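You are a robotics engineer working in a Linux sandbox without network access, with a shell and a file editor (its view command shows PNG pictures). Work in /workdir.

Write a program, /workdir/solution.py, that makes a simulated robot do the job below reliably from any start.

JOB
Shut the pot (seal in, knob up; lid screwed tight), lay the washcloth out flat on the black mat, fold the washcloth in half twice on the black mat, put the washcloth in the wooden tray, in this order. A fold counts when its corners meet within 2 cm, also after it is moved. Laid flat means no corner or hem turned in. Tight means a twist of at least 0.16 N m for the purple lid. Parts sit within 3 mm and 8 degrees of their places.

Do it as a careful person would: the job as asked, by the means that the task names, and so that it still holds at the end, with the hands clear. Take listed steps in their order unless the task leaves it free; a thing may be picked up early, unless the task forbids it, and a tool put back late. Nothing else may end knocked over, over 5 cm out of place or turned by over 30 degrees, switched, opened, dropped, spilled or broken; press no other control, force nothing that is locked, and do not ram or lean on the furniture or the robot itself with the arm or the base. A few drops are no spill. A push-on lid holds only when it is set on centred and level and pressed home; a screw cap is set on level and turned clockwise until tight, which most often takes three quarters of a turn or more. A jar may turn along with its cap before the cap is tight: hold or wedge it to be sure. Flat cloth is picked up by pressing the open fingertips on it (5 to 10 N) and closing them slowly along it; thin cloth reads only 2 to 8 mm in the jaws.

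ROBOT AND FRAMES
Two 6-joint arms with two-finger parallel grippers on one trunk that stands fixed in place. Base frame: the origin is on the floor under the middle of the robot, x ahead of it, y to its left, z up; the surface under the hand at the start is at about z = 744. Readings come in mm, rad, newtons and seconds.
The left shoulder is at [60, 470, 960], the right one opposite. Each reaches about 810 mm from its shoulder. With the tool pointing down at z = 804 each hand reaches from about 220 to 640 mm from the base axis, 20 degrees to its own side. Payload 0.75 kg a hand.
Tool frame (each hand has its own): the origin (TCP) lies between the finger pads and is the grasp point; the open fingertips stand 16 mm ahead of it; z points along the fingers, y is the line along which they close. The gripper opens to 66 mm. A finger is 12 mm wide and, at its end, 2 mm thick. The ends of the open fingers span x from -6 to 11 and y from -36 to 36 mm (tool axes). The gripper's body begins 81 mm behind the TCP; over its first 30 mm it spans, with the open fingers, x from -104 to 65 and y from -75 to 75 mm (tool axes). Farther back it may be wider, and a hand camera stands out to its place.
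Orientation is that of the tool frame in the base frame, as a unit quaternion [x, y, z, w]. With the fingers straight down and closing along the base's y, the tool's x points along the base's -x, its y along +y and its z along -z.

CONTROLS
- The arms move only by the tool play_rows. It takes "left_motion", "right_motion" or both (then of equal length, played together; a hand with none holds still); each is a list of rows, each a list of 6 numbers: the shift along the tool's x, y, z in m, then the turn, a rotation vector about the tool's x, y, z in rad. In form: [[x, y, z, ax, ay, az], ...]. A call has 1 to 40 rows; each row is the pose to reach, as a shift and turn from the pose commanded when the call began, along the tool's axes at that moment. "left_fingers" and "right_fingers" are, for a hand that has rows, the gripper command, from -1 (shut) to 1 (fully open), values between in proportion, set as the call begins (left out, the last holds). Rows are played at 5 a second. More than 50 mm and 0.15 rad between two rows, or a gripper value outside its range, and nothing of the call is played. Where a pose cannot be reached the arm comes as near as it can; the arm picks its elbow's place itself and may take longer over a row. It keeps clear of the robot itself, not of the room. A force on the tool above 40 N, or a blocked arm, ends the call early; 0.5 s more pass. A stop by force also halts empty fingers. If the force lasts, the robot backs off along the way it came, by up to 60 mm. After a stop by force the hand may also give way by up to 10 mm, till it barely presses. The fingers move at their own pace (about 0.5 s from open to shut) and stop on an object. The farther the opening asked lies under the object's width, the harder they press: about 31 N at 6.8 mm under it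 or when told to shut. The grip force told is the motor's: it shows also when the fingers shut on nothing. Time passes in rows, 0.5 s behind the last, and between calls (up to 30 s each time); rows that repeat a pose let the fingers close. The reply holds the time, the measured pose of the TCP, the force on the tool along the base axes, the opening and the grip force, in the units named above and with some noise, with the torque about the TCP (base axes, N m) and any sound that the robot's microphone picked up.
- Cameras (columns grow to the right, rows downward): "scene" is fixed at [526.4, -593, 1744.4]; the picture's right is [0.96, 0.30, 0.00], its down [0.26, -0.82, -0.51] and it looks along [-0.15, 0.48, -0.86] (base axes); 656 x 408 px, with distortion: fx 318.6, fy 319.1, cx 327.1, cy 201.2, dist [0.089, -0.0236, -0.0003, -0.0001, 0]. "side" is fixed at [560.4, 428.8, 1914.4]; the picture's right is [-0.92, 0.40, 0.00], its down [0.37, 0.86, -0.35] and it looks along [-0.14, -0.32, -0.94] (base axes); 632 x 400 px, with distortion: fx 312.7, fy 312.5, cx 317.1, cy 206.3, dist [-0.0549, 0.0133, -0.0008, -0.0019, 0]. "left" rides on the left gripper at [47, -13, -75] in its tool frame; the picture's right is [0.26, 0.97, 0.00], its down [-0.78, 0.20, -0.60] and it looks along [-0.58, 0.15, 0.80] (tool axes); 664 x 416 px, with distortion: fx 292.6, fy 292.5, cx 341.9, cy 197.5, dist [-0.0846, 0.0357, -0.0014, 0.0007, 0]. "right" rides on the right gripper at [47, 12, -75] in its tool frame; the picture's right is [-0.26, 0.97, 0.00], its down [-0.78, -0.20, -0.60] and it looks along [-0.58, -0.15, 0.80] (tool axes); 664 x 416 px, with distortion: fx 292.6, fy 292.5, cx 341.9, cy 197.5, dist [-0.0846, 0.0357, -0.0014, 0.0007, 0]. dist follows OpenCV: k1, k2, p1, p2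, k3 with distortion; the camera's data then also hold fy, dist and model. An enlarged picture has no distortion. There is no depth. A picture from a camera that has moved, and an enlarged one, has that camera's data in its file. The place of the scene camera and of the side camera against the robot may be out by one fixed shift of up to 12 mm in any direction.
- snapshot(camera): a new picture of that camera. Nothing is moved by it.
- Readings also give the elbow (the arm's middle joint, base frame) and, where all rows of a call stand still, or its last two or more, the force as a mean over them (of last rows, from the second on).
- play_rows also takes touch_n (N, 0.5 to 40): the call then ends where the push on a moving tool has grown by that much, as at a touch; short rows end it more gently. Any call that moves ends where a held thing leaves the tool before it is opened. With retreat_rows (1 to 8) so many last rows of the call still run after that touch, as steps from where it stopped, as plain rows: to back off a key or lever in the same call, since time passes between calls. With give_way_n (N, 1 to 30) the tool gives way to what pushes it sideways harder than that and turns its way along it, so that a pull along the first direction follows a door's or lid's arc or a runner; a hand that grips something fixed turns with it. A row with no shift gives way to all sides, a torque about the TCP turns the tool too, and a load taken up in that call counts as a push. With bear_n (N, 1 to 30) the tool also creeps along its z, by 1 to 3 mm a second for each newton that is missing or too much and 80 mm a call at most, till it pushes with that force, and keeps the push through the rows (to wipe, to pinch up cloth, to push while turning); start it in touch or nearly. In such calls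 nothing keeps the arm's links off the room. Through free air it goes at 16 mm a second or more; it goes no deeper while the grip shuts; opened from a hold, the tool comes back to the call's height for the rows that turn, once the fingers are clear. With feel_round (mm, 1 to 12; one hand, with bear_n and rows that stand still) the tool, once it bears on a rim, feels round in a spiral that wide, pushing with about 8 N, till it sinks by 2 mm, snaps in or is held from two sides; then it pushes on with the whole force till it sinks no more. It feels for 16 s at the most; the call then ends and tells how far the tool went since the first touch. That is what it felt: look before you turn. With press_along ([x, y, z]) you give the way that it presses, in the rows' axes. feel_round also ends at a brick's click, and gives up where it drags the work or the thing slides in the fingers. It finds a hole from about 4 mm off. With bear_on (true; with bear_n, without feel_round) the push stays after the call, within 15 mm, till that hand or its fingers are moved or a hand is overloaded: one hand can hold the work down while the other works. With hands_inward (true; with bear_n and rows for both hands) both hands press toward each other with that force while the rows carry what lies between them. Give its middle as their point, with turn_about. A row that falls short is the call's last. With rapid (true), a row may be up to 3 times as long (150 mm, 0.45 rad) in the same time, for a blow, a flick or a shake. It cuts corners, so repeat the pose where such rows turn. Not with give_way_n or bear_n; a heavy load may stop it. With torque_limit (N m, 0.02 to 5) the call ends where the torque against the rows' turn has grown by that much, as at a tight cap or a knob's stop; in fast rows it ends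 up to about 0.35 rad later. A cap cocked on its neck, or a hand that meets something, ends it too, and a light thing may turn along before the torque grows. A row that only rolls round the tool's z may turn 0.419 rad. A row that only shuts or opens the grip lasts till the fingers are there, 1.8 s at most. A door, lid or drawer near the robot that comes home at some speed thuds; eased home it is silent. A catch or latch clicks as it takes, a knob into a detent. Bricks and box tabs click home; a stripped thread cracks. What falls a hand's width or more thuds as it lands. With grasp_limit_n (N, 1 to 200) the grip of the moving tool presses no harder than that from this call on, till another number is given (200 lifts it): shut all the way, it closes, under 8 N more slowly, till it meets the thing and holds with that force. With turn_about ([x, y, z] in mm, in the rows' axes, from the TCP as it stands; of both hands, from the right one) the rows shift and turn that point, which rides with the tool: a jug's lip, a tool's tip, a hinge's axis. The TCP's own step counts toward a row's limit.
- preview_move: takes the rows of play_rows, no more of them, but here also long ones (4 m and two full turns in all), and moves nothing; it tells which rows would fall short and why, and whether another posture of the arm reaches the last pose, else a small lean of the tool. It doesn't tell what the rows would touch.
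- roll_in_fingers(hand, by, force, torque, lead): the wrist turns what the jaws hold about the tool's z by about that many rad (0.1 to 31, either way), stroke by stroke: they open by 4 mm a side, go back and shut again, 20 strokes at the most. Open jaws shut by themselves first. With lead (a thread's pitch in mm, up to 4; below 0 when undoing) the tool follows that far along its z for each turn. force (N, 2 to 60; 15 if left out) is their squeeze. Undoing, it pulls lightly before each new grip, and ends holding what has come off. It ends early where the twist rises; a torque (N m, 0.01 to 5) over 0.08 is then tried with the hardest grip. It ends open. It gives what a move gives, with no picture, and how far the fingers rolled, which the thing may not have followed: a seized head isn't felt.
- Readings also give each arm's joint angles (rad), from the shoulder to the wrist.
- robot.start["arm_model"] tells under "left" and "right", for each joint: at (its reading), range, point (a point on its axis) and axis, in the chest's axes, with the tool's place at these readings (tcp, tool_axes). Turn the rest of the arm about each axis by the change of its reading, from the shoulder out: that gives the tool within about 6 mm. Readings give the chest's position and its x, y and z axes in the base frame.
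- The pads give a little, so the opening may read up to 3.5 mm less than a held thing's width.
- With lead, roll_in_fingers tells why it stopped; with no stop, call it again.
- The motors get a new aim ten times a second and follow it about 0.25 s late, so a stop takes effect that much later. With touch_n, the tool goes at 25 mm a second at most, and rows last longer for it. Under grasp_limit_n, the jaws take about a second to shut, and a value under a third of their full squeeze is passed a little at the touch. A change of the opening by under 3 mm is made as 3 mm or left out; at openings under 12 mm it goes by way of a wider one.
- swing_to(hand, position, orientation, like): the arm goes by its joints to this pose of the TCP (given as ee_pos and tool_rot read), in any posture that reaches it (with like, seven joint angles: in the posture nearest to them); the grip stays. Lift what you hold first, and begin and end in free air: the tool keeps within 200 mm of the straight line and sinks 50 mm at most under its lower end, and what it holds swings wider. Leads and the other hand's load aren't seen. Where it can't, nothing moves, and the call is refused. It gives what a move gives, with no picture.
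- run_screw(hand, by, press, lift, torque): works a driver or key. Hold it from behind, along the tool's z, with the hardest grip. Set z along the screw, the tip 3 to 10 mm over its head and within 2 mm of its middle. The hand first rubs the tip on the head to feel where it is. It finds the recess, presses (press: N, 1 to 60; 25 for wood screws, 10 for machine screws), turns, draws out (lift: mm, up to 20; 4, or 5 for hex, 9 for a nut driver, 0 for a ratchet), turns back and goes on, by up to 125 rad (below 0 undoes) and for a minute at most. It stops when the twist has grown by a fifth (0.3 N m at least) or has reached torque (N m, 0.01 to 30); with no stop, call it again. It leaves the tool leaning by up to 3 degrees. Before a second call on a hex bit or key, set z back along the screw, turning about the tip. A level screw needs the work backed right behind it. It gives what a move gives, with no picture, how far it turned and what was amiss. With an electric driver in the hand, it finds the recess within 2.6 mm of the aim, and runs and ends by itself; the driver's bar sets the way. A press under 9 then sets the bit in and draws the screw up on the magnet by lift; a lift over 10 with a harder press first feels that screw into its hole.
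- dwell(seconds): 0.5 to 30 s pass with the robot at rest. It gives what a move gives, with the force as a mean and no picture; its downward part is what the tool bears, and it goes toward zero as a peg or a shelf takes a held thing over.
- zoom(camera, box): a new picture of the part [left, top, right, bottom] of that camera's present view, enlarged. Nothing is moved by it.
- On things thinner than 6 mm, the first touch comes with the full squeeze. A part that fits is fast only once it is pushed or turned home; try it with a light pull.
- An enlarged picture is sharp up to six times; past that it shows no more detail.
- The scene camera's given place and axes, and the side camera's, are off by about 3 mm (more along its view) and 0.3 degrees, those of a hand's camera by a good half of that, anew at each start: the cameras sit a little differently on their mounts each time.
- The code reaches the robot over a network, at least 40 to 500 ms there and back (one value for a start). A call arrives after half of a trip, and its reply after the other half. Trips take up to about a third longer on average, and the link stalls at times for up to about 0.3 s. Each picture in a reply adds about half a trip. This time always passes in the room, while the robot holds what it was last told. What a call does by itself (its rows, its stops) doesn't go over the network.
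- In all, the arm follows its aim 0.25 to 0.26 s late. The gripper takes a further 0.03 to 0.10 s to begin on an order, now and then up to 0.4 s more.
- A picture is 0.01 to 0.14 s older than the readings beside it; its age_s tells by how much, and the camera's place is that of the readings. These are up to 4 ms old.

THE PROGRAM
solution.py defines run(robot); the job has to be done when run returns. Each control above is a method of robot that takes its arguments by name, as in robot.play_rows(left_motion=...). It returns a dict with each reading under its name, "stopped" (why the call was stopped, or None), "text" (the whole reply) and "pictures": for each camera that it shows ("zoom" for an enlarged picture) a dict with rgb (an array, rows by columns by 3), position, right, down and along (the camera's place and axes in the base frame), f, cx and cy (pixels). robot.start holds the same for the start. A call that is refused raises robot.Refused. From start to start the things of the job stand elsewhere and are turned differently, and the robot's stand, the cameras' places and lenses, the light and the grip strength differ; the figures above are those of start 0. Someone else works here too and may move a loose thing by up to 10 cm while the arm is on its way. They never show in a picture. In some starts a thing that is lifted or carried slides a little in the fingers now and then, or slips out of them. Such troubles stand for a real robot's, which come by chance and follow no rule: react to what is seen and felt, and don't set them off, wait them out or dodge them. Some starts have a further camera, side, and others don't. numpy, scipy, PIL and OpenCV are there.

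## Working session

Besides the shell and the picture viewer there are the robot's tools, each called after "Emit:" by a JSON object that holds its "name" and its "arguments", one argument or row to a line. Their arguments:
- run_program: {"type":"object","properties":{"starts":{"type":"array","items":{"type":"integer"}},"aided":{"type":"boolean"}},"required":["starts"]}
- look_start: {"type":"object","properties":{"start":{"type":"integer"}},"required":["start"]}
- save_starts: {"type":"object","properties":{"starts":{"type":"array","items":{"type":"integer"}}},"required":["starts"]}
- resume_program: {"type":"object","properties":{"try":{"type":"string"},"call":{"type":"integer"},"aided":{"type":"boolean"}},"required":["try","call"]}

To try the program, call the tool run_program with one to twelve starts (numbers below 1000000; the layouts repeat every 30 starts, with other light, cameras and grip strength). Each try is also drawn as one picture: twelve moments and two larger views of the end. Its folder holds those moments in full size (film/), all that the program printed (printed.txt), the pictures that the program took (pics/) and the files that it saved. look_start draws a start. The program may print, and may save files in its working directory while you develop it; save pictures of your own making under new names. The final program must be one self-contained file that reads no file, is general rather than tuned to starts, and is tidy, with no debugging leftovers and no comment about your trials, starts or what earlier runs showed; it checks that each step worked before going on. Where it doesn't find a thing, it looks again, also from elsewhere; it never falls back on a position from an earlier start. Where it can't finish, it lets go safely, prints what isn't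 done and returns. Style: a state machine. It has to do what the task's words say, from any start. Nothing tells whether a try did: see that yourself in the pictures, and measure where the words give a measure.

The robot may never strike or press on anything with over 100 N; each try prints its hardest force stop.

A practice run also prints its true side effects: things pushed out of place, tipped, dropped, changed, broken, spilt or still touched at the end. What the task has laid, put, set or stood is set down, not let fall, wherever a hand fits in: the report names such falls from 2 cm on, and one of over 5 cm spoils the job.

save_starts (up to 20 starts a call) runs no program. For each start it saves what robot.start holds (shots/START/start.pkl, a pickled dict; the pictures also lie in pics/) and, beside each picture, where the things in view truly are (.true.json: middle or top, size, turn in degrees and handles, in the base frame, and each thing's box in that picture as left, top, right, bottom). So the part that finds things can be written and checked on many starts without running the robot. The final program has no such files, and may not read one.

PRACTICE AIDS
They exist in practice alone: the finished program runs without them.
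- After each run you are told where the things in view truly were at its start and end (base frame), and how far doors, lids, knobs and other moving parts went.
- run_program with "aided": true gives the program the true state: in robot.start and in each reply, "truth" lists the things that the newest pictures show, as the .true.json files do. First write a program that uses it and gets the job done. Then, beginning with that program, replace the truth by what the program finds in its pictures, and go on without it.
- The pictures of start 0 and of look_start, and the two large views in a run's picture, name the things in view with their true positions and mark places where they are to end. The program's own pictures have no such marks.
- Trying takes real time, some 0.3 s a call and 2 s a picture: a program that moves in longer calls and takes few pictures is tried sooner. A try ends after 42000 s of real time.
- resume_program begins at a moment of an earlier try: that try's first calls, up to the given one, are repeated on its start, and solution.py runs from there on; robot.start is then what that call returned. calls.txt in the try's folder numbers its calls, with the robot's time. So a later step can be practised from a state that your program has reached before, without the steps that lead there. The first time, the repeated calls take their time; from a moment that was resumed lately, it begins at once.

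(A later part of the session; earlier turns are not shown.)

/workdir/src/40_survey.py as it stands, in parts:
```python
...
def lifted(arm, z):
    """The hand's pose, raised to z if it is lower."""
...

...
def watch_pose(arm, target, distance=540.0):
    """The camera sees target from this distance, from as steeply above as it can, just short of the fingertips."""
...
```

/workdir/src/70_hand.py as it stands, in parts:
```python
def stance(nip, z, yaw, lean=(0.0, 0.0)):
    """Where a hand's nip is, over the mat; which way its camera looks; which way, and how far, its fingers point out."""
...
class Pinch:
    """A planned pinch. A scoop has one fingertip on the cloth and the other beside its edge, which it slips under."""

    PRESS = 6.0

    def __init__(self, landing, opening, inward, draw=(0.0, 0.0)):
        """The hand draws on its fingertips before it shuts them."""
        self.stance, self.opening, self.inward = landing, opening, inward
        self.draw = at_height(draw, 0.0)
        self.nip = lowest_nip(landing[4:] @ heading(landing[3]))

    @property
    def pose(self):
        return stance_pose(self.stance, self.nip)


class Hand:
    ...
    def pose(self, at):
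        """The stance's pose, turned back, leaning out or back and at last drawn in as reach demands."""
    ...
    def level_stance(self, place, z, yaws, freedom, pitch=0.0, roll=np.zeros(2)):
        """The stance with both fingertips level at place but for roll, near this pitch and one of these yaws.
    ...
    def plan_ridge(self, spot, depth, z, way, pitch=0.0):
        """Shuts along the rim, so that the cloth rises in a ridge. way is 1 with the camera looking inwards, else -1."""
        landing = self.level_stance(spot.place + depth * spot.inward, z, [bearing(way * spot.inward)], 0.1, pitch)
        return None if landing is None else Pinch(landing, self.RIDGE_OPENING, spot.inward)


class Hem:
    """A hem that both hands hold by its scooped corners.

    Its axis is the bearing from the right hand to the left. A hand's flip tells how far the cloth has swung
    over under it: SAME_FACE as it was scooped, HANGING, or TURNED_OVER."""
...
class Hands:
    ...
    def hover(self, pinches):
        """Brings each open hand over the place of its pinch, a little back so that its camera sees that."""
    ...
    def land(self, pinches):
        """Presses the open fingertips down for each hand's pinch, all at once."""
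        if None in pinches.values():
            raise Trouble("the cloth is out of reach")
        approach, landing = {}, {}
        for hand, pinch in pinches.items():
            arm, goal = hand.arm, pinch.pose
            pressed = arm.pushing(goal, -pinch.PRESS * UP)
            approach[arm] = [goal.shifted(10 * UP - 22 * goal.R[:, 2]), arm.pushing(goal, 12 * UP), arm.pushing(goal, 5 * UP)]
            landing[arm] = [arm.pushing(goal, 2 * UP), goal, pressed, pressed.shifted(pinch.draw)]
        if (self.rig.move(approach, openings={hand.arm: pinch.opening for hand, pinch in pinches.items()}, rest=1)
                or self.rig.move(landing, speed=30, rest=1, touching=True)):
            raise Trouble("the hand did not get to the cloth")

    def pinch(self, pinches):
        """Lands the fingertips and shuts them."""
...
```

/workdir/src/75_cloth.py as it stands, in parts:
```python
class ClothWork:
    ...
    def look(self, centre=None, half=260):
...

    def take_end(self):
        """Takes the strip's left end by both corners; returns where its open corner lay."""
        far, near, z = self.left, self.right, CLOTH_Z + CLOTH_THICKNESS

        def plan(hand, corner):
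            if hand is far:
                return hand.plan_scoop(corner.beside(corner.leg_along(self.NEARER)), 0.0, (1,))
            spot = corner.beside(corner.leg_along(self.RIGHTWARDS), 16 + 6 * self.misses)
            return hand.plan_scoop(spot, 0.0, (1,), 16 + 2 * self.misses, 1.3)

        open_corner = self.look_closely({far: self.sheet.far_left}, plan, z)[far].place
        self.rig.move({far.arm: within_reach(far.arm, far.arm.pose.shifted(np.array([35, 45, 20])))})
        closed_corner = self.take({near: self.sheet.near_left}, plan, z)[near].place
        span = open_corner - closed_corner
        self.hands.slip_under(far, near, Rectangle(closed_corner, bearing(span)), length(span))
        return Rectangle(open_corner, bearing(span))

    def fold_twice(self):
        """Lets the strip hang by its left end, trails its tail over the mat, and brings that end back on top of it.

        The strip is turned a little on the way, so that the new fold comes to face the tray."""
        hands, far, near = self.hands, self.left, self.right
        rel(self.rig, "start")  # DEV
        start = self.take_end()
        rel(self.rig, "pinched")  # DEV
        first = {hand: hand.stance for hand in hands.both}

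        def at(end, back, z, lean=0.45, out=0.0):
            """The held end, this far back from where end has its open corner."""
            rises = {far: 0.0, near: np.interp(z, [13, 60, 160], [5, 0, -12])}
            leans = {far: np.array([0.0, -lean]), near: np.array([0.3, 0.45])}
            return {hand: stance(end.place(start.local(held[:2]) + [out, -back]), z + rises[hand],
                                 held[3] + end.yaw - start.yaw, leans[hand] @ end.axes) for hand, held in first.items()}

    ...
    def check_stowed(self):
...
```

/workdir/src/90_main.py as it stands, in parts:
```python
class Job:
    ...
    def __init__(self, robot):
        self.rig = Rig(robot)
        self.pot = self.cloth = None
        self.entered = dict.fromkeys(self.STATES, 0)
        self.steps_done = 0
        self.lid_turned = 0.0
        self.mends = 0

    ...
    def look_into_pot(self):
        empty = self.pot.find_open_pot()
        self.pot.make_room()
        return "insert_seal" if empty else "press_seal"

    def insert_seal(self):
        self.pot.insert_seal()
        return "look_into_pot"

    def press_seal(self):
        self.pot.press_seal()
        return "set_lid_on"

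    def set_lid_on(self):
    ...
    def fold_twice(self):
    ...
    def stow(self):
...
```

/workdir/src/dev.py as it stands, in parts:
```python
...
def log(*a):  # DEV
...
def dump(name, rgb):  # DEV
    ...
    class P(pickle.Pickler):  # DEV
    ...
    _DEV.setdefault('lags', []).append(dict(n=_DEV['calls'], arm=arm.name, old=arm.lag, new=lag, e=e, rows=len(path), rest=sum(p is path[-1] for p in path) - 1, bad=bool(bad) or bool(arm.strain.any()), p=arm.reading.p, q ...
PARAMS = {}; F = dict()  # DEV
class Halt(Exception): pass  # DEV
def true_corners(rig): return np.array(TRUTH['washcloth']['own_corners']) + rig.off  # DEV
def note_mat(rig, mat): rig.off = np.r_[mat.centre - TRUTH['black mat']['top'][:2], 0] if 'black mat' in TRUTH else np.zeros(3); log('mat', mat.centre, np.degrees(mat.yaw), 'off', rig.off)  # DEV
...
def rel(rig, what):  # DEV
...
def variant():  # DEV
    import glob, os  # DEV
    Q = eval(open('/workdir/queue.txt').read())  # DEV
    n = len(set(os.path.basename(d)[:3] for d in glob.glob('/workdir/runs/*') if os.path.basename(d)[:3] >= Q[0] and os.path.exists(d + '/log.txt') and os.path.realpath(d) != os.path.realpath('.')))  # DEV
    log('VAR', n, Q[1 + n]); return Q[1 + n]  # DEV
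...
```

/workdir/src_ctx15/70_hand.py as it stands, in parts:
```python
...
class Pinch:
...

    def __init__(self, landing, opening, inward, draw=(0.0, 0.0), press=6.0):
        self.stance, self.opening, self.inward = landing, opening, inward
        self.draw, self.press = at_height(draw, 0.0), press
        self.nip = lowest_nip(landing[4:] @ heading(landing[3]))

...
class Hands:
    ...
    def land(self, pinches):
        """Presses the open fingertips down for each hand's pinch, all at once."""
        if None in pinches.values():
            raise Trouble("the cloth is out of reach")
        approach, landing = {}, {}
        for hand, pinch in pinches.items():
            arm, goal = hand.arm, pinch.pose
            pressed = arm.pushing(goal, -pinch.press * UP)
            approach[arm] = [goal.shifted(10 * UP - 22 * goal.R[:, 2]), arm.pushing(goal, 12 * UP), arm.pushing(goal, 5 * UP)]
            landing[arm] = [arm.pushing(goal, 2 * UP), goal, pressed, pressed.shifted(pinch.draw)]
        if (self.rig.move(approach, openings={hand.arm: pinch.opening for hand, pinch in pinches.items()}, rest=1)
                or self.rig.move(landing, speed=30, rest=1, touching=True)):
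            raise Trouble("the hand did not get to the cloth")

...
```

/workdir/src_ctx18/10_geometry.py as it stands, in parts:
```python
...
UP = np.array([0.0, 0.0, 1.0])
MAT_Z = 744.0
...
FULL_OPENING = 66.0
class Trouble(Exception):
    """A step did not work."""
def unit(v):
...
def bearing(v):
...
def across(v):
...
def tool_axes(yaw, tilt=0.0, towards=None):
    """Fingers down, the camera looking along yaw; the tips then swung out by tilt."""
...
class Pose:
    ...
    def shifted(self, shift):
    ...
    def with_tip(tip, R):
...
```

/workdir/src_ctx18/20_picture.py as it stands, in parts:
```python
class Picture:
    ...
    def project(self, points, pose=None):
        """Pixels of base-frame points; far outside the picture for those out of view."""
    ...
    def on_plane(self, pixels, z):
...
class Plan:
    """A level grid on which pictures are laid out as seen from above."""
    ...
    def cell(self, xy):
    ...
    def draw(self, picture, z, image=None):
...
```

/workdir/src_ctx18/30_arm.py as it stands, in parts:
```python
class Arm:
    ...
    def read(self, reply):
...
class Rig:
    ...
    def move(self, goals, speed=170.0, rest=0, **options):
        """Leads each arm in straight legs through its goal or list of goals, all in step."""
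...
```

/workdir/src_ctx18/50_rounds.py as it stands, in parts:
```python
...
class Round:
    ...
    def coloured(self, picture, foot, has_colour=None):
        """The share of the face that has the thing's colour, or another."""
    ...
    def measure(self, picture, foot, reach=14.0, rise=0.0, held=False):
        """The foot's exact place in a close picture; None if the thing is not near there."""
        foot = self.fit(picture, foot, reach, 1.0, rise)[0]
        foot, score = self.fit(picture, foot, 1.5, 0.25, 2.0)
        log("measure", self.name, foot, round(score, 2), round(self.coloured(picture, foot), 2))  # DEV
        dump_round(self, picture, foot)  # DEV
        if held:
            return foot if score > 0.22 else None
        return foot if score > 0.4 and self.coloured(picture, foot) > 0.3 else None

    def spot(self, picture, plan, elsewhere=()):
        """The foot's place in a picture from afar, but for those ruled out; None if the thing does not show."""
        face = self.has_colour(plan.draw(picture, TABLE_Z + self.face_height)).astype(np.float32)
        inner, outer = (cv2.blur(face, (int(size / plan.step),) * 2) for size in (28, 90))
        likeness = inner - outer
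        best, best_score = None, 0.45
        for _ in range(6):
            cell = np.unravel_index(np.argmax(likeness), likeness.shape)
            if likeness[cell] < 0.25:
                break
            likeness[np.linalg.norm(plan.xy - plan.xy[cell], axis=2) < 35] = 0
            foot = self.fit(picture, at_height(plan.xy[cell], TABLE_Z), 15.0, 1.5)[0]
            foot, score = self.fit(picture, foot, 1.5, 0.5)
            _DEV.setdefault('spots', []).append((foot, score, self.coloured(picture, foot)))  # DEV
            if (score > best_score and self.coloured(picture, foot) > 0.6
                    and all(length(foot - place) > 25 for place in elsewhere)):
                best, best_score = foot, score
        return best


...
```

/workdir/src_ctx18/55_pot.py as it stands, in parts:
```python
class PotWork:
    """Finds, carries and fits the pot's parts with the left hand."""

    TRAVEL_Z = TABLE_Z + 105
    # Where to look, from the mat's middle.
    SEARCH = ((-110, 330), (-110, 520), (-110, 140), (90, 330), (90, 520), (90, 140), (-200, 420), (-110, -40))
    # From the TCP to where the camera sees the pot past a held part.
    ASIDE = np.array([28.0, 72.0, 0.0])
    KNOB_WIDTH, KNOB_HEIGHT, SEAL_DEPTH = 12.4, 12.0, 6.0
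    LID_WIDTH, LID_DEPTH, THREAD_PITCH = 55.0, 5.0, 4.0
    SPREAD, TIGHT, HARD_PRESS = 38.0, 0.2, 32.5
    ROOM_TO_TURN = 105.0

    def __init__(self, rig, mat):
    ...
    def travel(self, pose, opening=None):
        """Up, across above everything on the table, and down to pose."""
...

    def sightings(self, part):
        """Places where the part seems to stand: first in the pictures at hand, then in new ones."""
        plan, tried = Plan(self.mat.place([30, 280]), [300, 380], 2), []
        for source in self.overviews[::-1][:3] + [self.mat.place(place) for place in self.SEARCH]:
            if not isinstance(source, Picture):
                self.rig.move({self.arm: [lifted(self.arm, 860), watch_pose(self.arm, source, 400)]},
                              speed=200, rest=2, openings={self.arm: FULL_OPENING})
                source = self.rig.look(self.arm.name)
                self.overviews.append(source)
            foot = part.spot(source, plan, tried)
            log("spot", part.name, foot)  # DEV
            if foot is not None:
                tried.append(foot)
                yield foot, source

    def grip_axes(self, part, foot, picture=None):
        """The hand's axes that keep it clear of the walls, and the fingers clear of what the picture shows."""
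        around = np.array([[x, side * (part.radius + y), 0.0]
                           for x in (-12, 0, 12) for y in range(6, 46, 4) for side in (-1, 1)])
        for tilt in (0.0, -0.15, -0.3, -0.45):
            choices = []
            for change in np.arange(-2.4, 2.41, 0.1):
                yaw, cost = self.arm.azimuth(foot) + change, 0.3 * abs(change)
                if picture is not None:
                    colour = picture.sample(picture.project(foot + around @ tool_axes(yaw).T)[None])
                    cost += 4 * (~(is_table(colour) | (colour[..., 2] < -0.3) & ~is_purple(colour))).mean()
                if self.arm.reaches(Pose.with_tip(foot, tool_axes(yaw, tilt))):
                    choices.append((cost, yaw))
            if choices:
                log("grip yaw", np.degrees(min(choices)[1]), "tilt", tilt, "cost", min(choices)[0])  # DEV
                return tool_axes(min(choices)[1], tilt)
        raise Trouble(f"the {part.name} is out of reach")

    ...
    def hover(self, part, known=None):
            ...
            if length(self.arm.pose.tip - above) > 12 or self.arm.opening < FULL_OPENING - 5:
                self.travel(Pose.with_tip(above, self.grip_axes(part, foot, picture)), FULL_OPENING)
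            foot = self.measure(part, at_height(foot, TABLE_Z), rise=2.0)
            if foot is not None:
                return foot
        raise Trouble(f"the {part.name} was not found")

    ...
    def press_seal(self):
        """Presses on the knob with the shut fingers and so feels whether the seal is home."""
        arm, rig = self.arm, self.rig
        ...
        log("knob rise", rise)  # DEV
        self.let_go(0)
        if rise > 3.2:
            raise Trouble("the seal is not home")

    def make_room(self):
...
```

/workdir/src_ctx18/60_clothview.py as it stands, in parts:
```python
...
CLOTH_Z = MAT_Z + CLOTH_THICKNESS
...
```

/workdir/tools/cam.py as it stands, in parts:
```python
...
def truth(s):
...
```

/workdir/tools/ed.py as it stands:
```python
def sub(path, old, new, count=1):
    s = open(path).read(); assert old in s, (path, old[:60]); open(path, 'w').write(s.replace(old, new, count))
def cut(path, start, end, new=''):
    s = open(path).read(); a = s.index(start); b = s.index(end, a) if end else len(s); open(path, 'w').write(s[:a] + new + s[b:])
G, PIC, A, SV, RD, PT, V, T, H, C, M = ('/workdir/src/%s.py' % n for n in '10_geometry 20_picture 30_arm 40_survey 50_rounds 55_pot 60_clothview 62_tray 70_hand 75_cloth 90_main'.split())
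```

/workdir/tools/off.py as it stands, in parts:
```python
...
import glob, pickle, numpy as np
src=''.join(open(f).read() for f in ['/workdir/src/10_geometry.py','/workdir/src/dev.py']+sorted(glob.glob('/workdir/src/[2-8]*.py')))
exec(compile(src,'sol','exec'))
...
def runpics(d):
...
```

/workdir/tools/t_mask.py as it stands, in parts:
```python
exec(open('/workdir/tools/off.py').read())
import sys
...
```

```bash
cd /workdir && python3 tools/lays.py 162 | cut -c1-150 | grep " str "; python3 tools/spread.py 162 | wc -l; ls runs/168_start22 | grep "view\|peek\|hem" | tr '\n' ' ' | cut -c1-900
```

```text
start0    83 str o 0.99 top 8.0  own 2301 z [4 4 2 5] sides [297 293 291 288] seen [296 295 292 283] gaps [1 0 3 2] mid [478  -8] turn -2.99
start1   125 str o 0.85 top 24.0 own 2103 z [ 1  6 21  3] sides [295 283 230 270] seen [306 269 228 274] gaps [5 7 4 1] mid [500 -10] turn -6.4
start1   183 str o 0.99 top 13.0 own 1230 z [1 9 7 8] sides [292 292 294 290] seen [298 297 294 296] gaps [4 1 3 2] mid [515   5] turn 1.14
start12   83 str o 0.99 top 9.0  own 3210 z [1 2 1 1] sides [291 282 288 296] seen [294 296 298 294] gaps [ 2  5 11  2] mid [490  11] turn 1.96
start12  217 str o 1.0  top 10.0 own 3012 z [3 7 7 5] sides [295 291 294 287] seen [297 298 300 290] gaps [2 4 4 3] mid [501   5] turn 0.0
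start14  125 str o 0.98 top 9.0  own 0321 z [3 7 9 1] sides [295 292 294 291] seen [299 297 296 292] gaps [2 3 4 3] mid [485   0] turn 0.98
start2   118 str o 0.98 top 7.0  own 2103 z [3 6 1 1] sides [293 291 294 288] seen [298 296 297 291] gaps [ 2 10  1  4] mid [481   8] turn -1.64
start23   83 str o 1.0  top 9.0  own 3210 z [1 1 1 1] sides [294 282 284 290] seen [297 290 295 285] gaps [ 2 10 10  2] mid [474  70] turn 4.24
start24  133 str o 1.0  top 7.0  own 0321 z [1 7 5 1] sides [295 291 296 288] seen [305 303 296 290] gaps [4 9 5 2] mid [488  47] turn -1.37
start3    83 str o 0.99 top 7.0  own 3210 z [1 4 5 1] sides [295 291 297 293] seen [297 298 297 295] gaps [4 2 3 2] mid [560   6] turn 1.45
start5   109 str o 0.85 top 25.0 own 3210 z [ 1  5 16  1] sides [208 275 246 287] seen [230 308 264 297] gaps [ 8 25  7  1] mid [520   9] turn 1.29
start5   216 str o 0.97 top 20.0 own 3210 z [ 1 11  1  1] sides [294 268 287 297] seen [285 281 296 294] gaps [ 4  3 14  2] mid [534  -2] turn -0.25
start8    83 str o 1.0  top 6.0  own 2103 z [1 4 6 2] sides [295 291 293 294] seen [296 297 291 295] gaps [0 4 5 1] mid [480 -13] turn -2.24
start8   227 str o 1.0  top 7.0  own 2103 z [3 5 6 1] sides [295 290 294 293] seen [300 294 289 298] gaps [4 6 2 1] mid [484  -6] turn -1.15
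start9   269 str o 0.99 top 13.0 own 2103 z [ 2  2 12 12] sides [295 287 284 285] seen [298 293 292 289] gaps [ 1  3 14 10] mid [484  -2] turn -0.35
24
d102_view.jpg d105_view.jpg d110_view.jpg d114_peek.jpg d125_view.jpg d127_view.jpg d131_peek.jpg d138_view.jpg d140_view.jpg d144_peek.jpg d147_hem.jpg d154_view.jpg d157_view.jpg d158_view.jpg d163_peek.jpg d166_hem.jpg d173_view.jpg d176_view.jpg d177_view.jpg d182_peek.jpg d185_hem.jpg d192_view.jpg d195_view.jpg d196_view.jpg d201_peek.jpg d204_hem.jpg d211_view.jpg d216_view.jpg d220_peek.jpg d228_view.jpg d232_view.jpg d235_view.jpg d236_view.jpg d241_peek.jpg d245_view.jpg d249_peek.jpg d252_hem.jpg d259_view.jpg d262_view.jpg d263_view.jpg d268_peek.jpg d271_hem.jpg d278_view.jpg d281_view.jpg d282_view.jpg d287_peek.jpg d291_view.jpg d295_peek.jpg d298_hem.jpg d305_view.jpg d310_view.jpg d314_peek.jpg d325_view.jpg d327_view.jpg d331_peek.jpg d338_view.jpg d340_view.jpg d344_peek.jpg d348_hem.jpg d355_view.jpg d358_view.jpg d359_view.jpg d364_peek.jpg d367_hem.jpg d374_view.jpg
```

```bash
cd /workdir && cd runs/168_start22 && python3 ../../tools/flow.py 0.8 d131_peek.jpg d144_peek.jpg d147_hem.jpg d154_view.jpg d163_peek.jpg d166_hem.jpg d173_view.jpg d182_peek.jpg d192_view.jpg d201_peek.jpg d211_view.jpg
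```

```text
(no output)
```

View /workdir/viz/a.png

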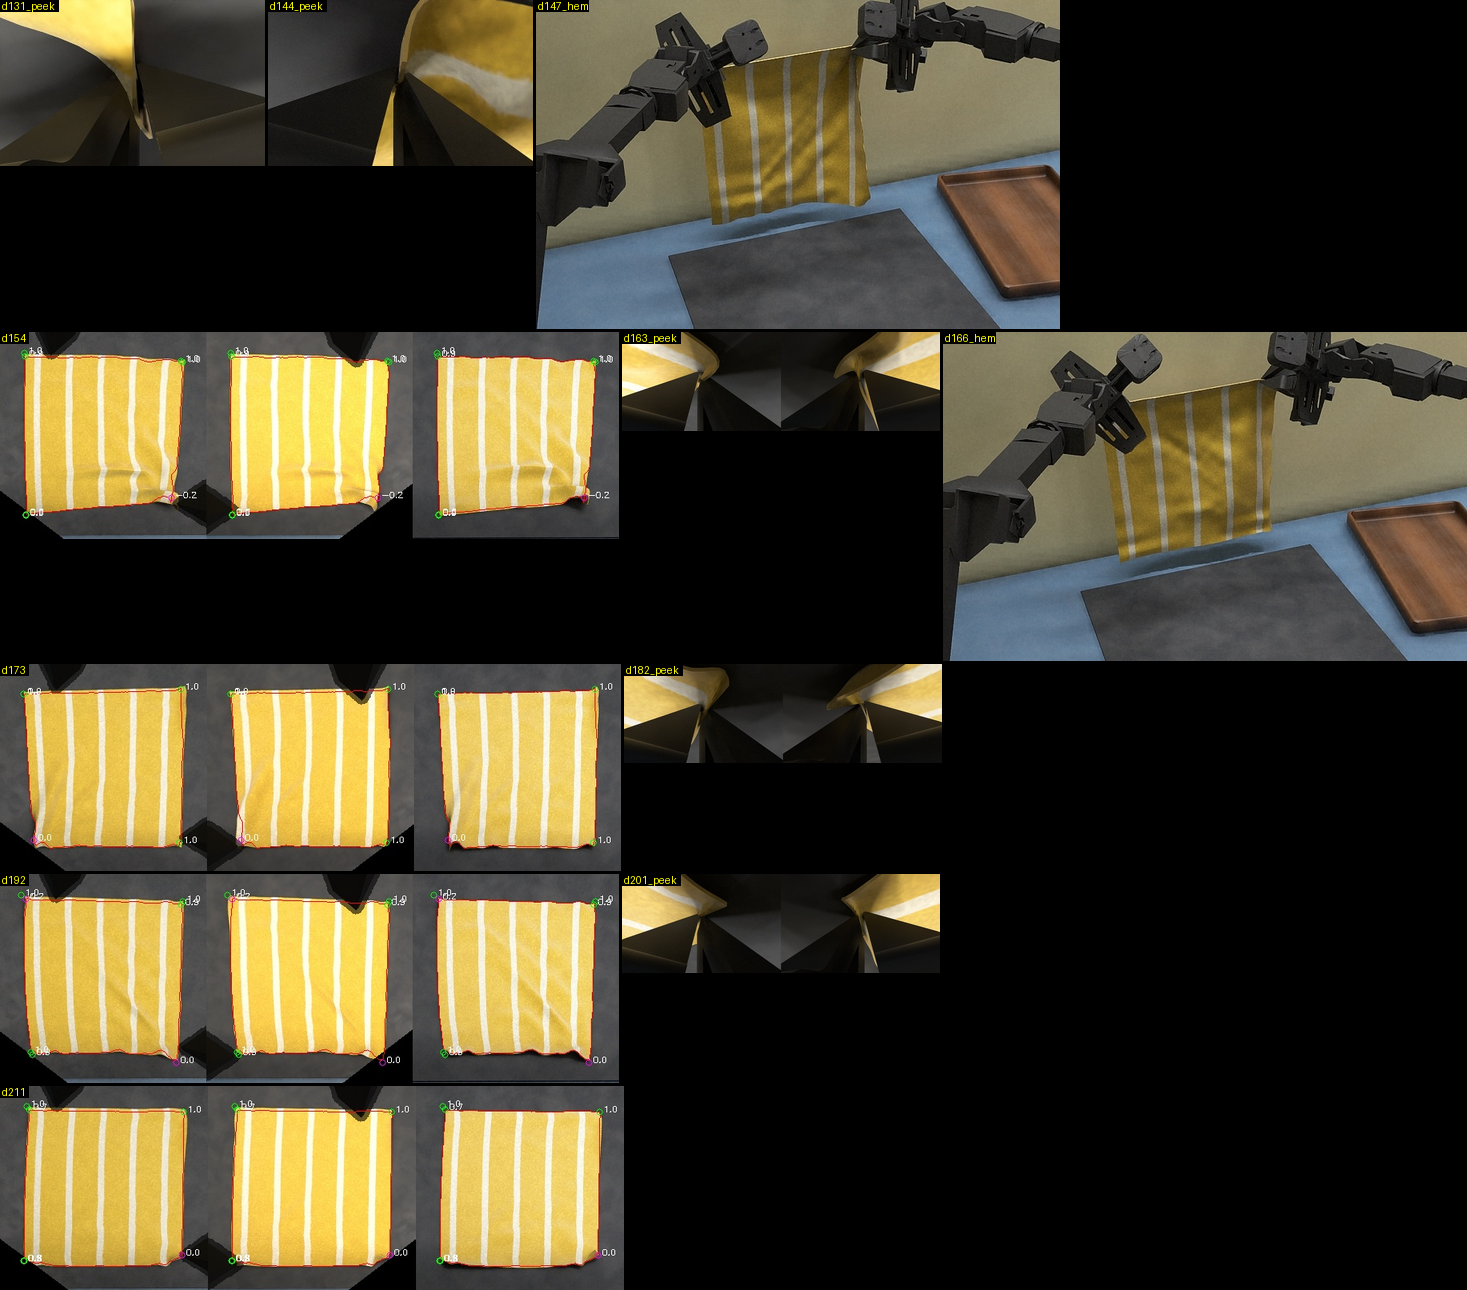

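```bash
cd /workdir && cat > tools/nearc.py <<'E'
import sys,re
exec(open("/workdir/tools/off.py").read())
# nearc.py RUN:call,call ... : both near corners of the lay seen at that call, from left hand / right hand / scene
rows=[]
for a in sys.argv[1:]:
    r,ns=a.split(':'); P=runpics('/workdir/runs/'+r); import json
    off=np.array([float(v) for v in re.search(r'off \[([^]]*)\]',open('/workdir/runs/%s/log.txt'%r).read()).group(1).split()])
    for n in map(int,ns.split(',')):
        c=np.array(P[n].truth['washcloth']['own_corners'])+off; m=c.mean(0); idx=np.argsort(c[:,0])[:2]; idx=idx[np.argsort(-c[idx,1])]
        ims=[]
        for k in idx:
            plan=Plan(c[k,:2]+0.13*(m-c[k])[:2],45,0.5)
            for j in (n-2,n-1,n):
                im=np.ascontiguousarray(np.nan_to_num(plan.draw(P[j],CLOTH_Z+3,P[j].rgb.astype(np.float32))).astype(np.uint8))
                q=plan.cell(P[j].on_plane(P[j].project(c[k]),CLOTH_Z+3)); cv2.circle(im,q.astype(int).tolist(),3,(255,0,0),1)
                cv2.putText(im,'%s %d own%d z%d'%(r[9:],n,k,c[k,2]-744),(2,175),0,.4,(255,255,255)); ims.append(im)
        rows.append(np.hstack(ims))
cv2.imwrite('/workdir/viz/a.png',np.vstack(rows)[...,::-1])
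E
python3 tools/nearc.py 168_start22:154,173,192,211 168_start19:176,222 168_start20:339
```

```text
(no output)
```

View /workdir/viz/a.png

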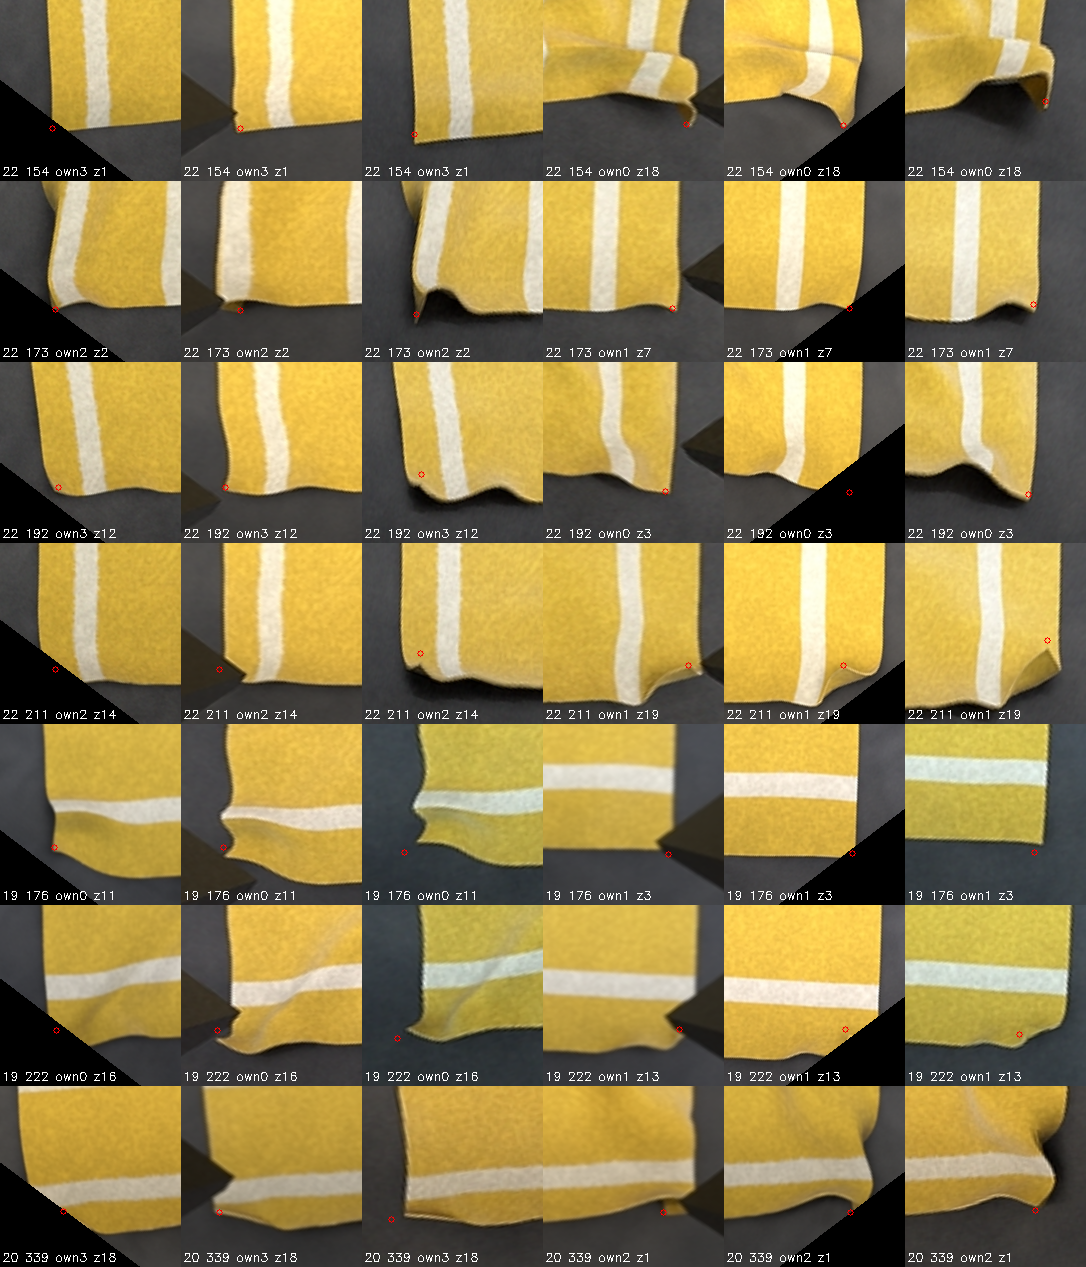

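```bash
cd /workdir && cp -r src src_ctx19
PYTHONPATH=tools python3 - <<'E'
from ed import *
sub(RD,'''        return foot if score > 0.4 and self.coloured(picture, foot) > 0.3 else None

    def spot(self, picture, plan, elsewhere=()):
        """The foot's place in a picture from afar, but for those ruled out; None if the thing does not show."""''','''        return foot if score > 0.4 and score + self.coloured(picture, foot) > 0.9 else None

    def spot(self, picture, plan, least, elsewhere):
        """The foot's place in a picture from afar, but for those ruled out; None if nothing there fits at least so well."""''')
sub(RD,'''        best, best_score = None, 0.45
        for _ in range(6):''','''        best, best_score = None, least
        for _ in range(16):''')
sub(PT,'''    SEARCH = ((-110, 330), (-110, 520), (-110, 140), (90, 330), (90, 520), (90, 140), (-200, 420), (-110, -40))''','''    SEARCH = ((-110, 330), (-200, 290), (-110, 520), (-110, 140), (90, 330), (90, 520), (90, 140), (-200, 420), (-110, -40))''')
cut(PT,'    def sightings(self, part):','    def grip_axes(','''    def search(self):
        """Pictures of the table: first those at hand, then new ones."""
        yield from self.overviews[::-1][:3]
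        for place in self.SEARCH:
            self.rig.move({self.arm: [lifted(self.arm, 860), watch_pose(self.arm, self.mat.place(place), 400)]},
                          speed=200, rest=2, openings={self.arm: FULL_OPENING})
            self.overviews.append(self.rig.look(self.arm.name))
            yield self.overviews[-1]

    def sightings(self, part):
        """Places where the part seems to stand: first the clear ones, then the faint ones."""
        plan, tried = Plan(self.mat.place([30, 280]), [300, 380], 2), []
        for least in (0.45, 0.3, 0.2):
            for picture in self.search() if least == 0.45 else self.overviews[-len(self.SEARCH):]:
                foot = part.spot(picture, plan, least, tried)
                log("spot", part.name, foot)  # DEV
                if foot is not None:
                    tried.append(foot)
                    yield foot, picture

''')
sub(PT,'''        """The hand's axes that keep it clear of the walls, and the fingers clear of what the picture shows."""''','''        """The hand's axes that keep it clear of the walls, and the fingers clear of what the picture shows; None if none do."""''')
sub(PT,'''                return tool_axes(min(choices)[1], tilt)
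        raise Trouble(f"the {part.name} is out of reach")''','''                return tool_axes(min(choices)[1], tilt)
        return None''')
sub(PT,'''                self.travel(Pose.with_tip(above, self.grip_axes(part, foot, picture)), FULL_OPENING)
''','''                axes = self.grip_axes(part, foot, picture)
                if axes is None:
                    continue
                self.travel(Pose.with_tip(above, axes), FULL_OPENING)
''')
sub(PT,'''        raise Trouble(f"the {part.name} was not found")''','''        raise Trouble(f"the {part.name} was not found within reach")''')
sub(PT,'''        """Presses on the knob with the shut fingers and so feels whether the seal is home."""''','''        """Presses on the knob with the shut fingers; returns how much higher it stands than that of a seal that is home."""''')
sub(PT,'''        if rise > 3.2:
            raise Trouble("the seal is not home")
''','''        return rise
''')
sub(M,'''        return "insert_seal" if empty else "press_seal"
''','''        return "insert_seal" if empty or self.entered["look_into_pot"] == 1 or self.knob_missed else "press_seal"
''')
sub(M,'''        self.pot.insert_seal()
''','''        self.knob_missed = False
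        self.pot.insert_seal()
''')
sub(M,'''        self.pot.press_seal()
        return "set_lid_on"
''','''        """A knob that feels only a little too high is pressed once more and then taken to be home."""
        rise = self.pot.press_seal()
        self.knob_missed = rise < -4.0
        if self.knob_missed or rise > (3.2 if self.entered["press_seal"] == 1 else 5.0):
            raise Trouble("the seal is not home")
        return "set_lid_on"
''')
sub(M,'''self.entered["look_into_pot"] == 1 or self.knob_missed else''','''self.knob_missed else''')
sub(M,'''        self.lid_turned = 0.0
''','''        self.knob_missed = True
        self.lid_turned = 0.0
''')
s=open(M).read().replace('knob_missed','seal_is_out'); open(M,'w').write(s)
# pinch with its own press; slides
sub(H,'''    PRESS = 6.0

    def __init__(self, landing, opening, inward, draw=(0.0, 0.0)):
        """The hand draws on its fingertips before it shuts them."""
        self.stance, self.opening, self.inward = landing, opening, inward
''','''    def __init__(self, landing, opening, inward, draw=(0.0, 0.0), press=6.0):
        """The hand presses on its fingertips and draws them along before it shuts them."""
        self.stance, self.opening, self.inward, self.press = landing, opening, inward, press
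''')
sub(H,'-pinch.PRESS * UP','-pinch.press * UP')
sub(H,'''        return None if landing is None else Pinch(landing, self.RIDGE_OPENING, spot.inward)
''','''        return None if landing is None else Pinch(landing, self.RIDGE_OPENING, spot.inward)

    def plan_stroke(self, place, z, draw, press, freedom=0.4):
        """Presses the nearly shut fingertips on the cloth and draws them along, broadside on."""
        landing = self.level_stance(place, z, [bearing(draw) + way * np.pi / 2 for way in (-1, 1)], freedom)
        return None if landing is None else Pinch(landing, 0.0, -unit(draw), draw, press)
''')
sub(C,'''        rel(self.rig, "start")  # DEV
        start = self.take_end()
''','''        rel(self.rig, "start")  # DEV
        self.stagger()
        start = self.take_end()
''')
sub(C,'''    def take_end(self):''','''    def stagger(self):
        """Slides the strip's upper layer a little to the right: it will have the longer way round the second fold."""
        if not F['shift']: return  # DEV
        sheet, hand = self.sheet, self.right
        along = unit(sheet.far_right.place - sheet.far_left.place)
        stroke = hand.plan_stroke(sheet.far_left.place + F['sa'] * along - F['sd'] * across(along), 3.0,
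                                  F['shift'] * (along + F['sx'] * across(along)), F['sp'])
        self.hands.hover({hand: stroke})
        self.hands.land({hand: stroke})
        log("stagger", hand.place - MAT_Z * UP - stroke.stance[:3], hand.arm.force); rel(self.rig, "slid")  # DEV
        self.rig.move({hand.arm: hand.arm.pose.shifted(40 * UP)}, speed=80)
        rel(self.rig, "staggered")  # DEV

    def take_end(self):''')
sub('src/dev.py',"F = dict()","F = dict(shift=14, sa=90, sd=25, sx=0, sp=3)")
E
cat > exp/v1.py <<'E'
def experiment(job):  # DEV
    c = job.cloth
    try:
        c.fold_twice()
        if PARAMS.get('stow'): c.stow(); c.check_stowed()
    except Trouble as t: log('TROUBLE', t); dump('trouble', job.rig.look('scene').rgb)
E
echo "['169', dict(shift=14), dict(shift=0), dict(shift=22), dict(shift=14), dict(shift=14), dict(shift=14)]" > queue.txt; ./mk 'peek=1,lax=1,queue=1' exp/v1.py
```

```text
(no output)
```

Emit:
{"name": "resume_program", "arguments": {
  "try": "168_start13",
  "call": 182,
  "aided": true
}}

```text
start 13: the program ran to its end; ended at 303 s after 9 calls; force stops 1, the hardest at 42 N; side effects: none; picture: runs/169_start13/film.png
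truly, at the start (base frame, mm): body butter pot middle [354.0, 429.0, 766.0], turned 7.0 degrees; white seal middle [268.0, 482.0, 746.0], turned -109.0 degrees; purple lid middle [355.0, 527.0, 750.0], turned 66.0 degrees; washcloth middle [579.0, 408.0, 762.0], its own corners [[604.0, 407.0, 741.0], [662.0, 328.0, 750.0], [494.0, 432.0, 742.0], [527.0, 526.0, 741.0]], 29% lying open; black mat top [490.0, 50.0, 744.0], turned -90.0 degrees; cloth tray top [493.0, -357.0, 746.0], turned -98.0 degrees
truly, at the end (base frame, mm): body butter pot middle [354.0, 426.0, 766.0], turned -16.0 degrees; white seal middle [354.0, 426.0, 792.0], turned -141.0 degrees; purple lid middle [354.0, 426.0, 793.0], turned -78.0 degrees; washcloth middle [396.0, -7.0, 746.0], its own corners [[460.0, -157.0, 748.0], [461.0, -152.0, 749.0], [474.0, 127.0, 750.0], [464.0, 141.0, 745.0]], 51% lying open; black mat top [490.0, 50.0, 744.0], turned -90.0 degrees; cloth tray top [493.0, -357.0, 746.0], turned -98.0 degrees; wooden tray middle [493.0, -357.0, 754.0], turned -98.0 degrees
```

```bash
cd /workdir; cat > rl <<'E'
#!/bin/bash
cd /workdir; G="REL\|TAIL off\|TROUBLE\|stopped\|stagger\|VAR\|Error\|shut${A:+\|$A}" X="hang BR${B:+\|$B}" W=${W:-150} ./lg "$@" | sed 's/^\[[0-9]* [0-9]*s\] //; s/ moved .*//'
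E
chmod +x rl; ./rl 169; tail -12 runs/169_start13/log.txt | cut -c1-200
```

```text
== runs/169_start13/
VAR 0 {'shift': 14}
REL start BR [460,-155,4] TR-BR [-2,-4,0] BL [466,140,6] TL-BL [-4,-1,-5]
stagger [ 2.3 -6.9  3.8] [ 5.3 10.8  1.9]
REL slid BR [460,-154,4] TR-BR [-2,-5,0] BL [471,127,6] TL-BL [-9,12,-5]
REL staggered BR [459,-154,5] TR-BR [-1,-5,-1] BL [472,125,6] TL-BL [-10,14,-5]
TROUBLE the hand did not get to the cloth
[182 291s] resumed (np.float64(0.10000000000013642), '/workdir/runs/168_start13/ck_182_fold_twice.pkl')
[182 291s] VAR 0 {'shift': 14}
[183 291s] REL start BR [460,-155,4] TR-BR [-2,-4,0] BL [466,140,6] TL-BL [-4,-1,-5]
[186 299s] stagger [ 2.3 -6.9  3.8] [ 5.3 10.8  1.9]
[187 299s] REL slid BR [460,-154,4] TR-BR [-2,-5,0] BL [471,127,6] TL-BL [-9,12,-5]
[189 300s] REL staggered BR [459,-154,5] TR-BR [-1,-5,-1] BL [472,125,6] TL-BL [-10,14,-5]
[190 303s]    told: {'left hand out of reach, approached as far as the arm can': 'row 10 (row 10: the arm would meet the other arm; short by 17.0 mm and 0.052 rad)'}
[190 303s] TROUBLE the hand did not get to the cloth
[191 303s] real seconds 554.62
```

```bash
cd /workdir && PYTHONPATH=tools python3 - <<'E'
from ed import *
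sub(C,'''        self.rig.move({hand.arm: hand.arm.pose.shifted(40 * UP)}, speed=80)
''','''        self.rig.move({hand.arm: [hand.arm.pose.shifted(30 * UP), hand.arm.pose.shifted(np.array([-60, -140, 80]))]}, speed=120)
''')
E
echo "['170', dict(shift=8,stow=1), dict(shift=14,stow=1), dict(shift=0), dict(shift=14), dict(shift=14), dict(shift=14)]" > queue.txt; ./mk 'peek=1,lax=1,queue=1' exp/v1.py
```

```text
(no output)
```

Emit:
{"name": "resume_program", "arguments": {
  "try": "168_start13",
  "call": 182,
  "aided": true
}}

```text
start 13: the program ran to its end; ended at 387 s after 74 calls; force stops 0; side effects: none; picture: runs/170_start13/film.png
truly, at the start (base frame, mm): body butter pot middle [354.0, 429.0, 766.0], turned 7.0 degrees; white seal middle [268.0, 482.0, 746.0], turned -109.0 degrees; purple lid middle [355.0, 527.0, 750.0], turned 66.0 degrees; washcloth middle [579.0, 408.0, 762.0], its own corners [[604.0, 407.0, 741.0], [662.0, 328.0, 750.0], [494.0, 432.0, 742.0], [527.0, 526.0, 741.0]], 29% lying open; black mat top [490.0, 50.0, 744.0], turned -90.0 degrees; cloth tray top [493.0, -357.0, 746.0], turned -98.0 degrees
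truly, at the end (base frame, mm): body butter pot middle [354.0, 426.0, 766.0], turned -16.0 degrees; purple lid middle [354.0, 426.0, 793.0], turned -78.0 degrees; washcloth middle [447.0, -344.0, 750.0], its own corners [[523.0, -281.0, 748.0], [523.0, -290.0, 747.0], [527.0, -284.0, 758.0], [529.0, -281.0, 750.0]], 26% lying open; black mat top [490.0, 50.0, 744.0], turned -90.0 degrees; cloth tray top [493.0, -357.0, 746.0], turned -98.0 degrees; wooden tray middle [493.0, -357.0, 754.0], turned -98.0 degrees
```

```bash
cd /workdir; ./rl 170
```

```text
== runs/170_start13/
VAR 0 {'shift': 8, 'stow': 1}
REL start BR [460,-155,4] TR-BR [-2,-4,0] BL [466,140,6] TL-BL [-4,-1,-5]
stagger [ 3.4 -2.5  3.8] [ 5.1 11.1  2.1]
REL slid BR [460,-155,4] TR-BR [-2,-4,0] BL [468,132,6] TL-BL [-6,7,-5]
REL staggered BR [460,-154,4] TR-BR [-2,-5,0] BL [470,130,6] TL-BL [-8,9,-5]
  shut right 2.0
  shut left 2.5 off [1.2 0.1 2.3]
REL pinched BR [459,-150,4] TR-BR [0,-5,0] BL [458,128,29] TL-BL [1,2,-4]
REL tail BR [449,63,1] TR-BR [-4,10,1] BL [478,-23,126] TL-BL [-1,3,-3]
TAIL off plan [-8.6  3.4] turn [2.1 2.3] notch [-1.5  1.2] at [444.2  71.2]
TAIL off plan [-0.   0.4] turn [0.4 0.3] notch [-1.2  1.5] at [444.1  71.6]
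REL placed BR [449,63,1] TR-BR [-4,10,2] BL [448,61,38] TL-BL [0,2,-4] BL-BR [-1,-2,37] ALL 37.1 xy 12.4
REL fold2 BR [449,63,1] TR-BR [-5,10,1] BL [449,70,13] TL-BL [0,4,-8] BL-BR [0,7,12] ALL 13.9 xy 11.2
  shut right 3.9
REL clamped BR [449,63,1] TR-BR [-4,9,1] BL [452,65,13] TL-BL [-2,7,-8] BL-BR [3,2,12] ALL 14.8 xy 9.9
REL in tray BR [521,-292,3] TR-BR [0,9,1] BL [524,-285,14] TL-BL [3,2,-8] BL-BR [3,7,11] ALL 13.4 xy 10.8
REL stowed BR [521,-292,3] TR-BR [0,9,1] BL [525,-286,14] TL-BL [2,3,-8] BL-BR [4,6,11] ALL 13.2 xy 10.8
```

Emit:
{"name": "resume_program", "arguments": {
  "try": "168_start13",
  "call": 182,
  "aided": true
}}

```text
start 13: the program ran to its end; ended at 386 s after 74 calls; force stops 0; side effects: none; picture: runs/171_start13/film.png
truly, at the start (base frame, mm): body butter pot middle [354.0, 429.0, 766.0], turned 7.0 degrees; white seal middle [268.0, 482.0, 746.0], turned -109.0 degrees; purple lid middle [355.0, 527.0, 750.0], turned 66.0 degrees; washcloth middle [579.0, 408.0, 762.0], its own corners [[604.0, 407.0, 741.0], [662.0, 328.0, 750.0], [494.0, 432.0, 742.0], [527.0, 526.0, 741.0]], 29% lying open; black mat top [490.0, 50.0, 744.0], turned -90.0 degrees; cloth tray top [493.0, -357.0, 746.0], turned -98.0 degrees
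truly, at the end (base frame, mm): body butter pot middle [354.0, 426.0, 766.0], turned -16.0 degrees; purple lid middle [354.0, 426.0, 793.0], turned -78.0 degrees; washcloth middle [450.0, -346.0, 750.0], its own corners [[529.0, -284.0, 747.0], [528.0, -294.0, 747.0], [529.0, -285.0, 757.0], [529.0, -283.0, 751.0]], 26% lying open; black mat top [490.0, 50.0, 744.0], turned -90.0 degrees; cloth tray top [493.0, -357.0, 746.0], turned -98.0 degrees; wooden tray middle [493.0, -357.0, 754.0], turned -98.0 degrees
```

```bash
cd /workdir; ./rl 171
```

```text
== runs/171_start13/
VAR 1 {'shift': 14, 'stow': 1}
REL start BR [460,-155,4] TR-BR [-2,-4,0] BL [466,140,6] TL-BL [-4,-1,-5]
stagger [ 1.6 -6.6  3.8] [ 5.3 11.   0.8]
REL slid BR [460,-154,5] TR-BR [-2,-5,-1] BL [470,127,7] TL-BL [-8,12,-6]
REL staggered BR [459,-154,5] TR-BR [-1,-5,-1] BL [471,127,6] TL-BL [-9,12,-5]
  shut right 2.0
  shut left 2.5 off [1.6 0.2 0.1]
REL pinched BR [457,-145,5] TR-BR [0,-5,-1] BL [451,131,31] TL-BL [-1,1,-5]
REL tail BR [448,64,1] TR-BR [-4,9,1] BL [470,-24,132] TL-BL [-1,0,-4]
TAIL off plan [-10.    5.2] turn [1.4 0.1] notch [-1.9  0.4] at [442.4  72.5]
TAIL off plan [ 1.3 -0.8] turn [0.4 0.3] notch [-1.2  1.5] at [443.9  72.1]
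REL placed BR [448,64,1] TR-BR [-4,9,1] BL [438,63,41] TL-BL [-1,-1,-4] BL-BR [-10,-1,40] ALL 41.2 xy 13.0
REL fold2 BR [448,64,1] TR-BR [-4,9,1] BL [444,72,11] TL-BL [-2,2,-6] BL-BR [-4,8,10] ALL 13.4 xy 11.7
  shut right 3.9
REL clamped BR [448,64,1] TR-BR [-3,8,0] BL [448,67,11] TL-BL [-4,6,-6] BL-BR [0,3,10] ALL 11.6 xy 9.8
REL in tray BR [526,-296,3] TR-BR [1,9,0] BL [527,-286,13] TL-BL [0,1,-6] BL-BR [1,10,10] ALL 14.2 xy 11.0
REL stowed BR [526,-296,3] TR-BR [1,10,0] BL [527,-287,13] TL-BL [0,2,-6] BL-BR [1,9,10] ALL 13.5 xy 11.0
```

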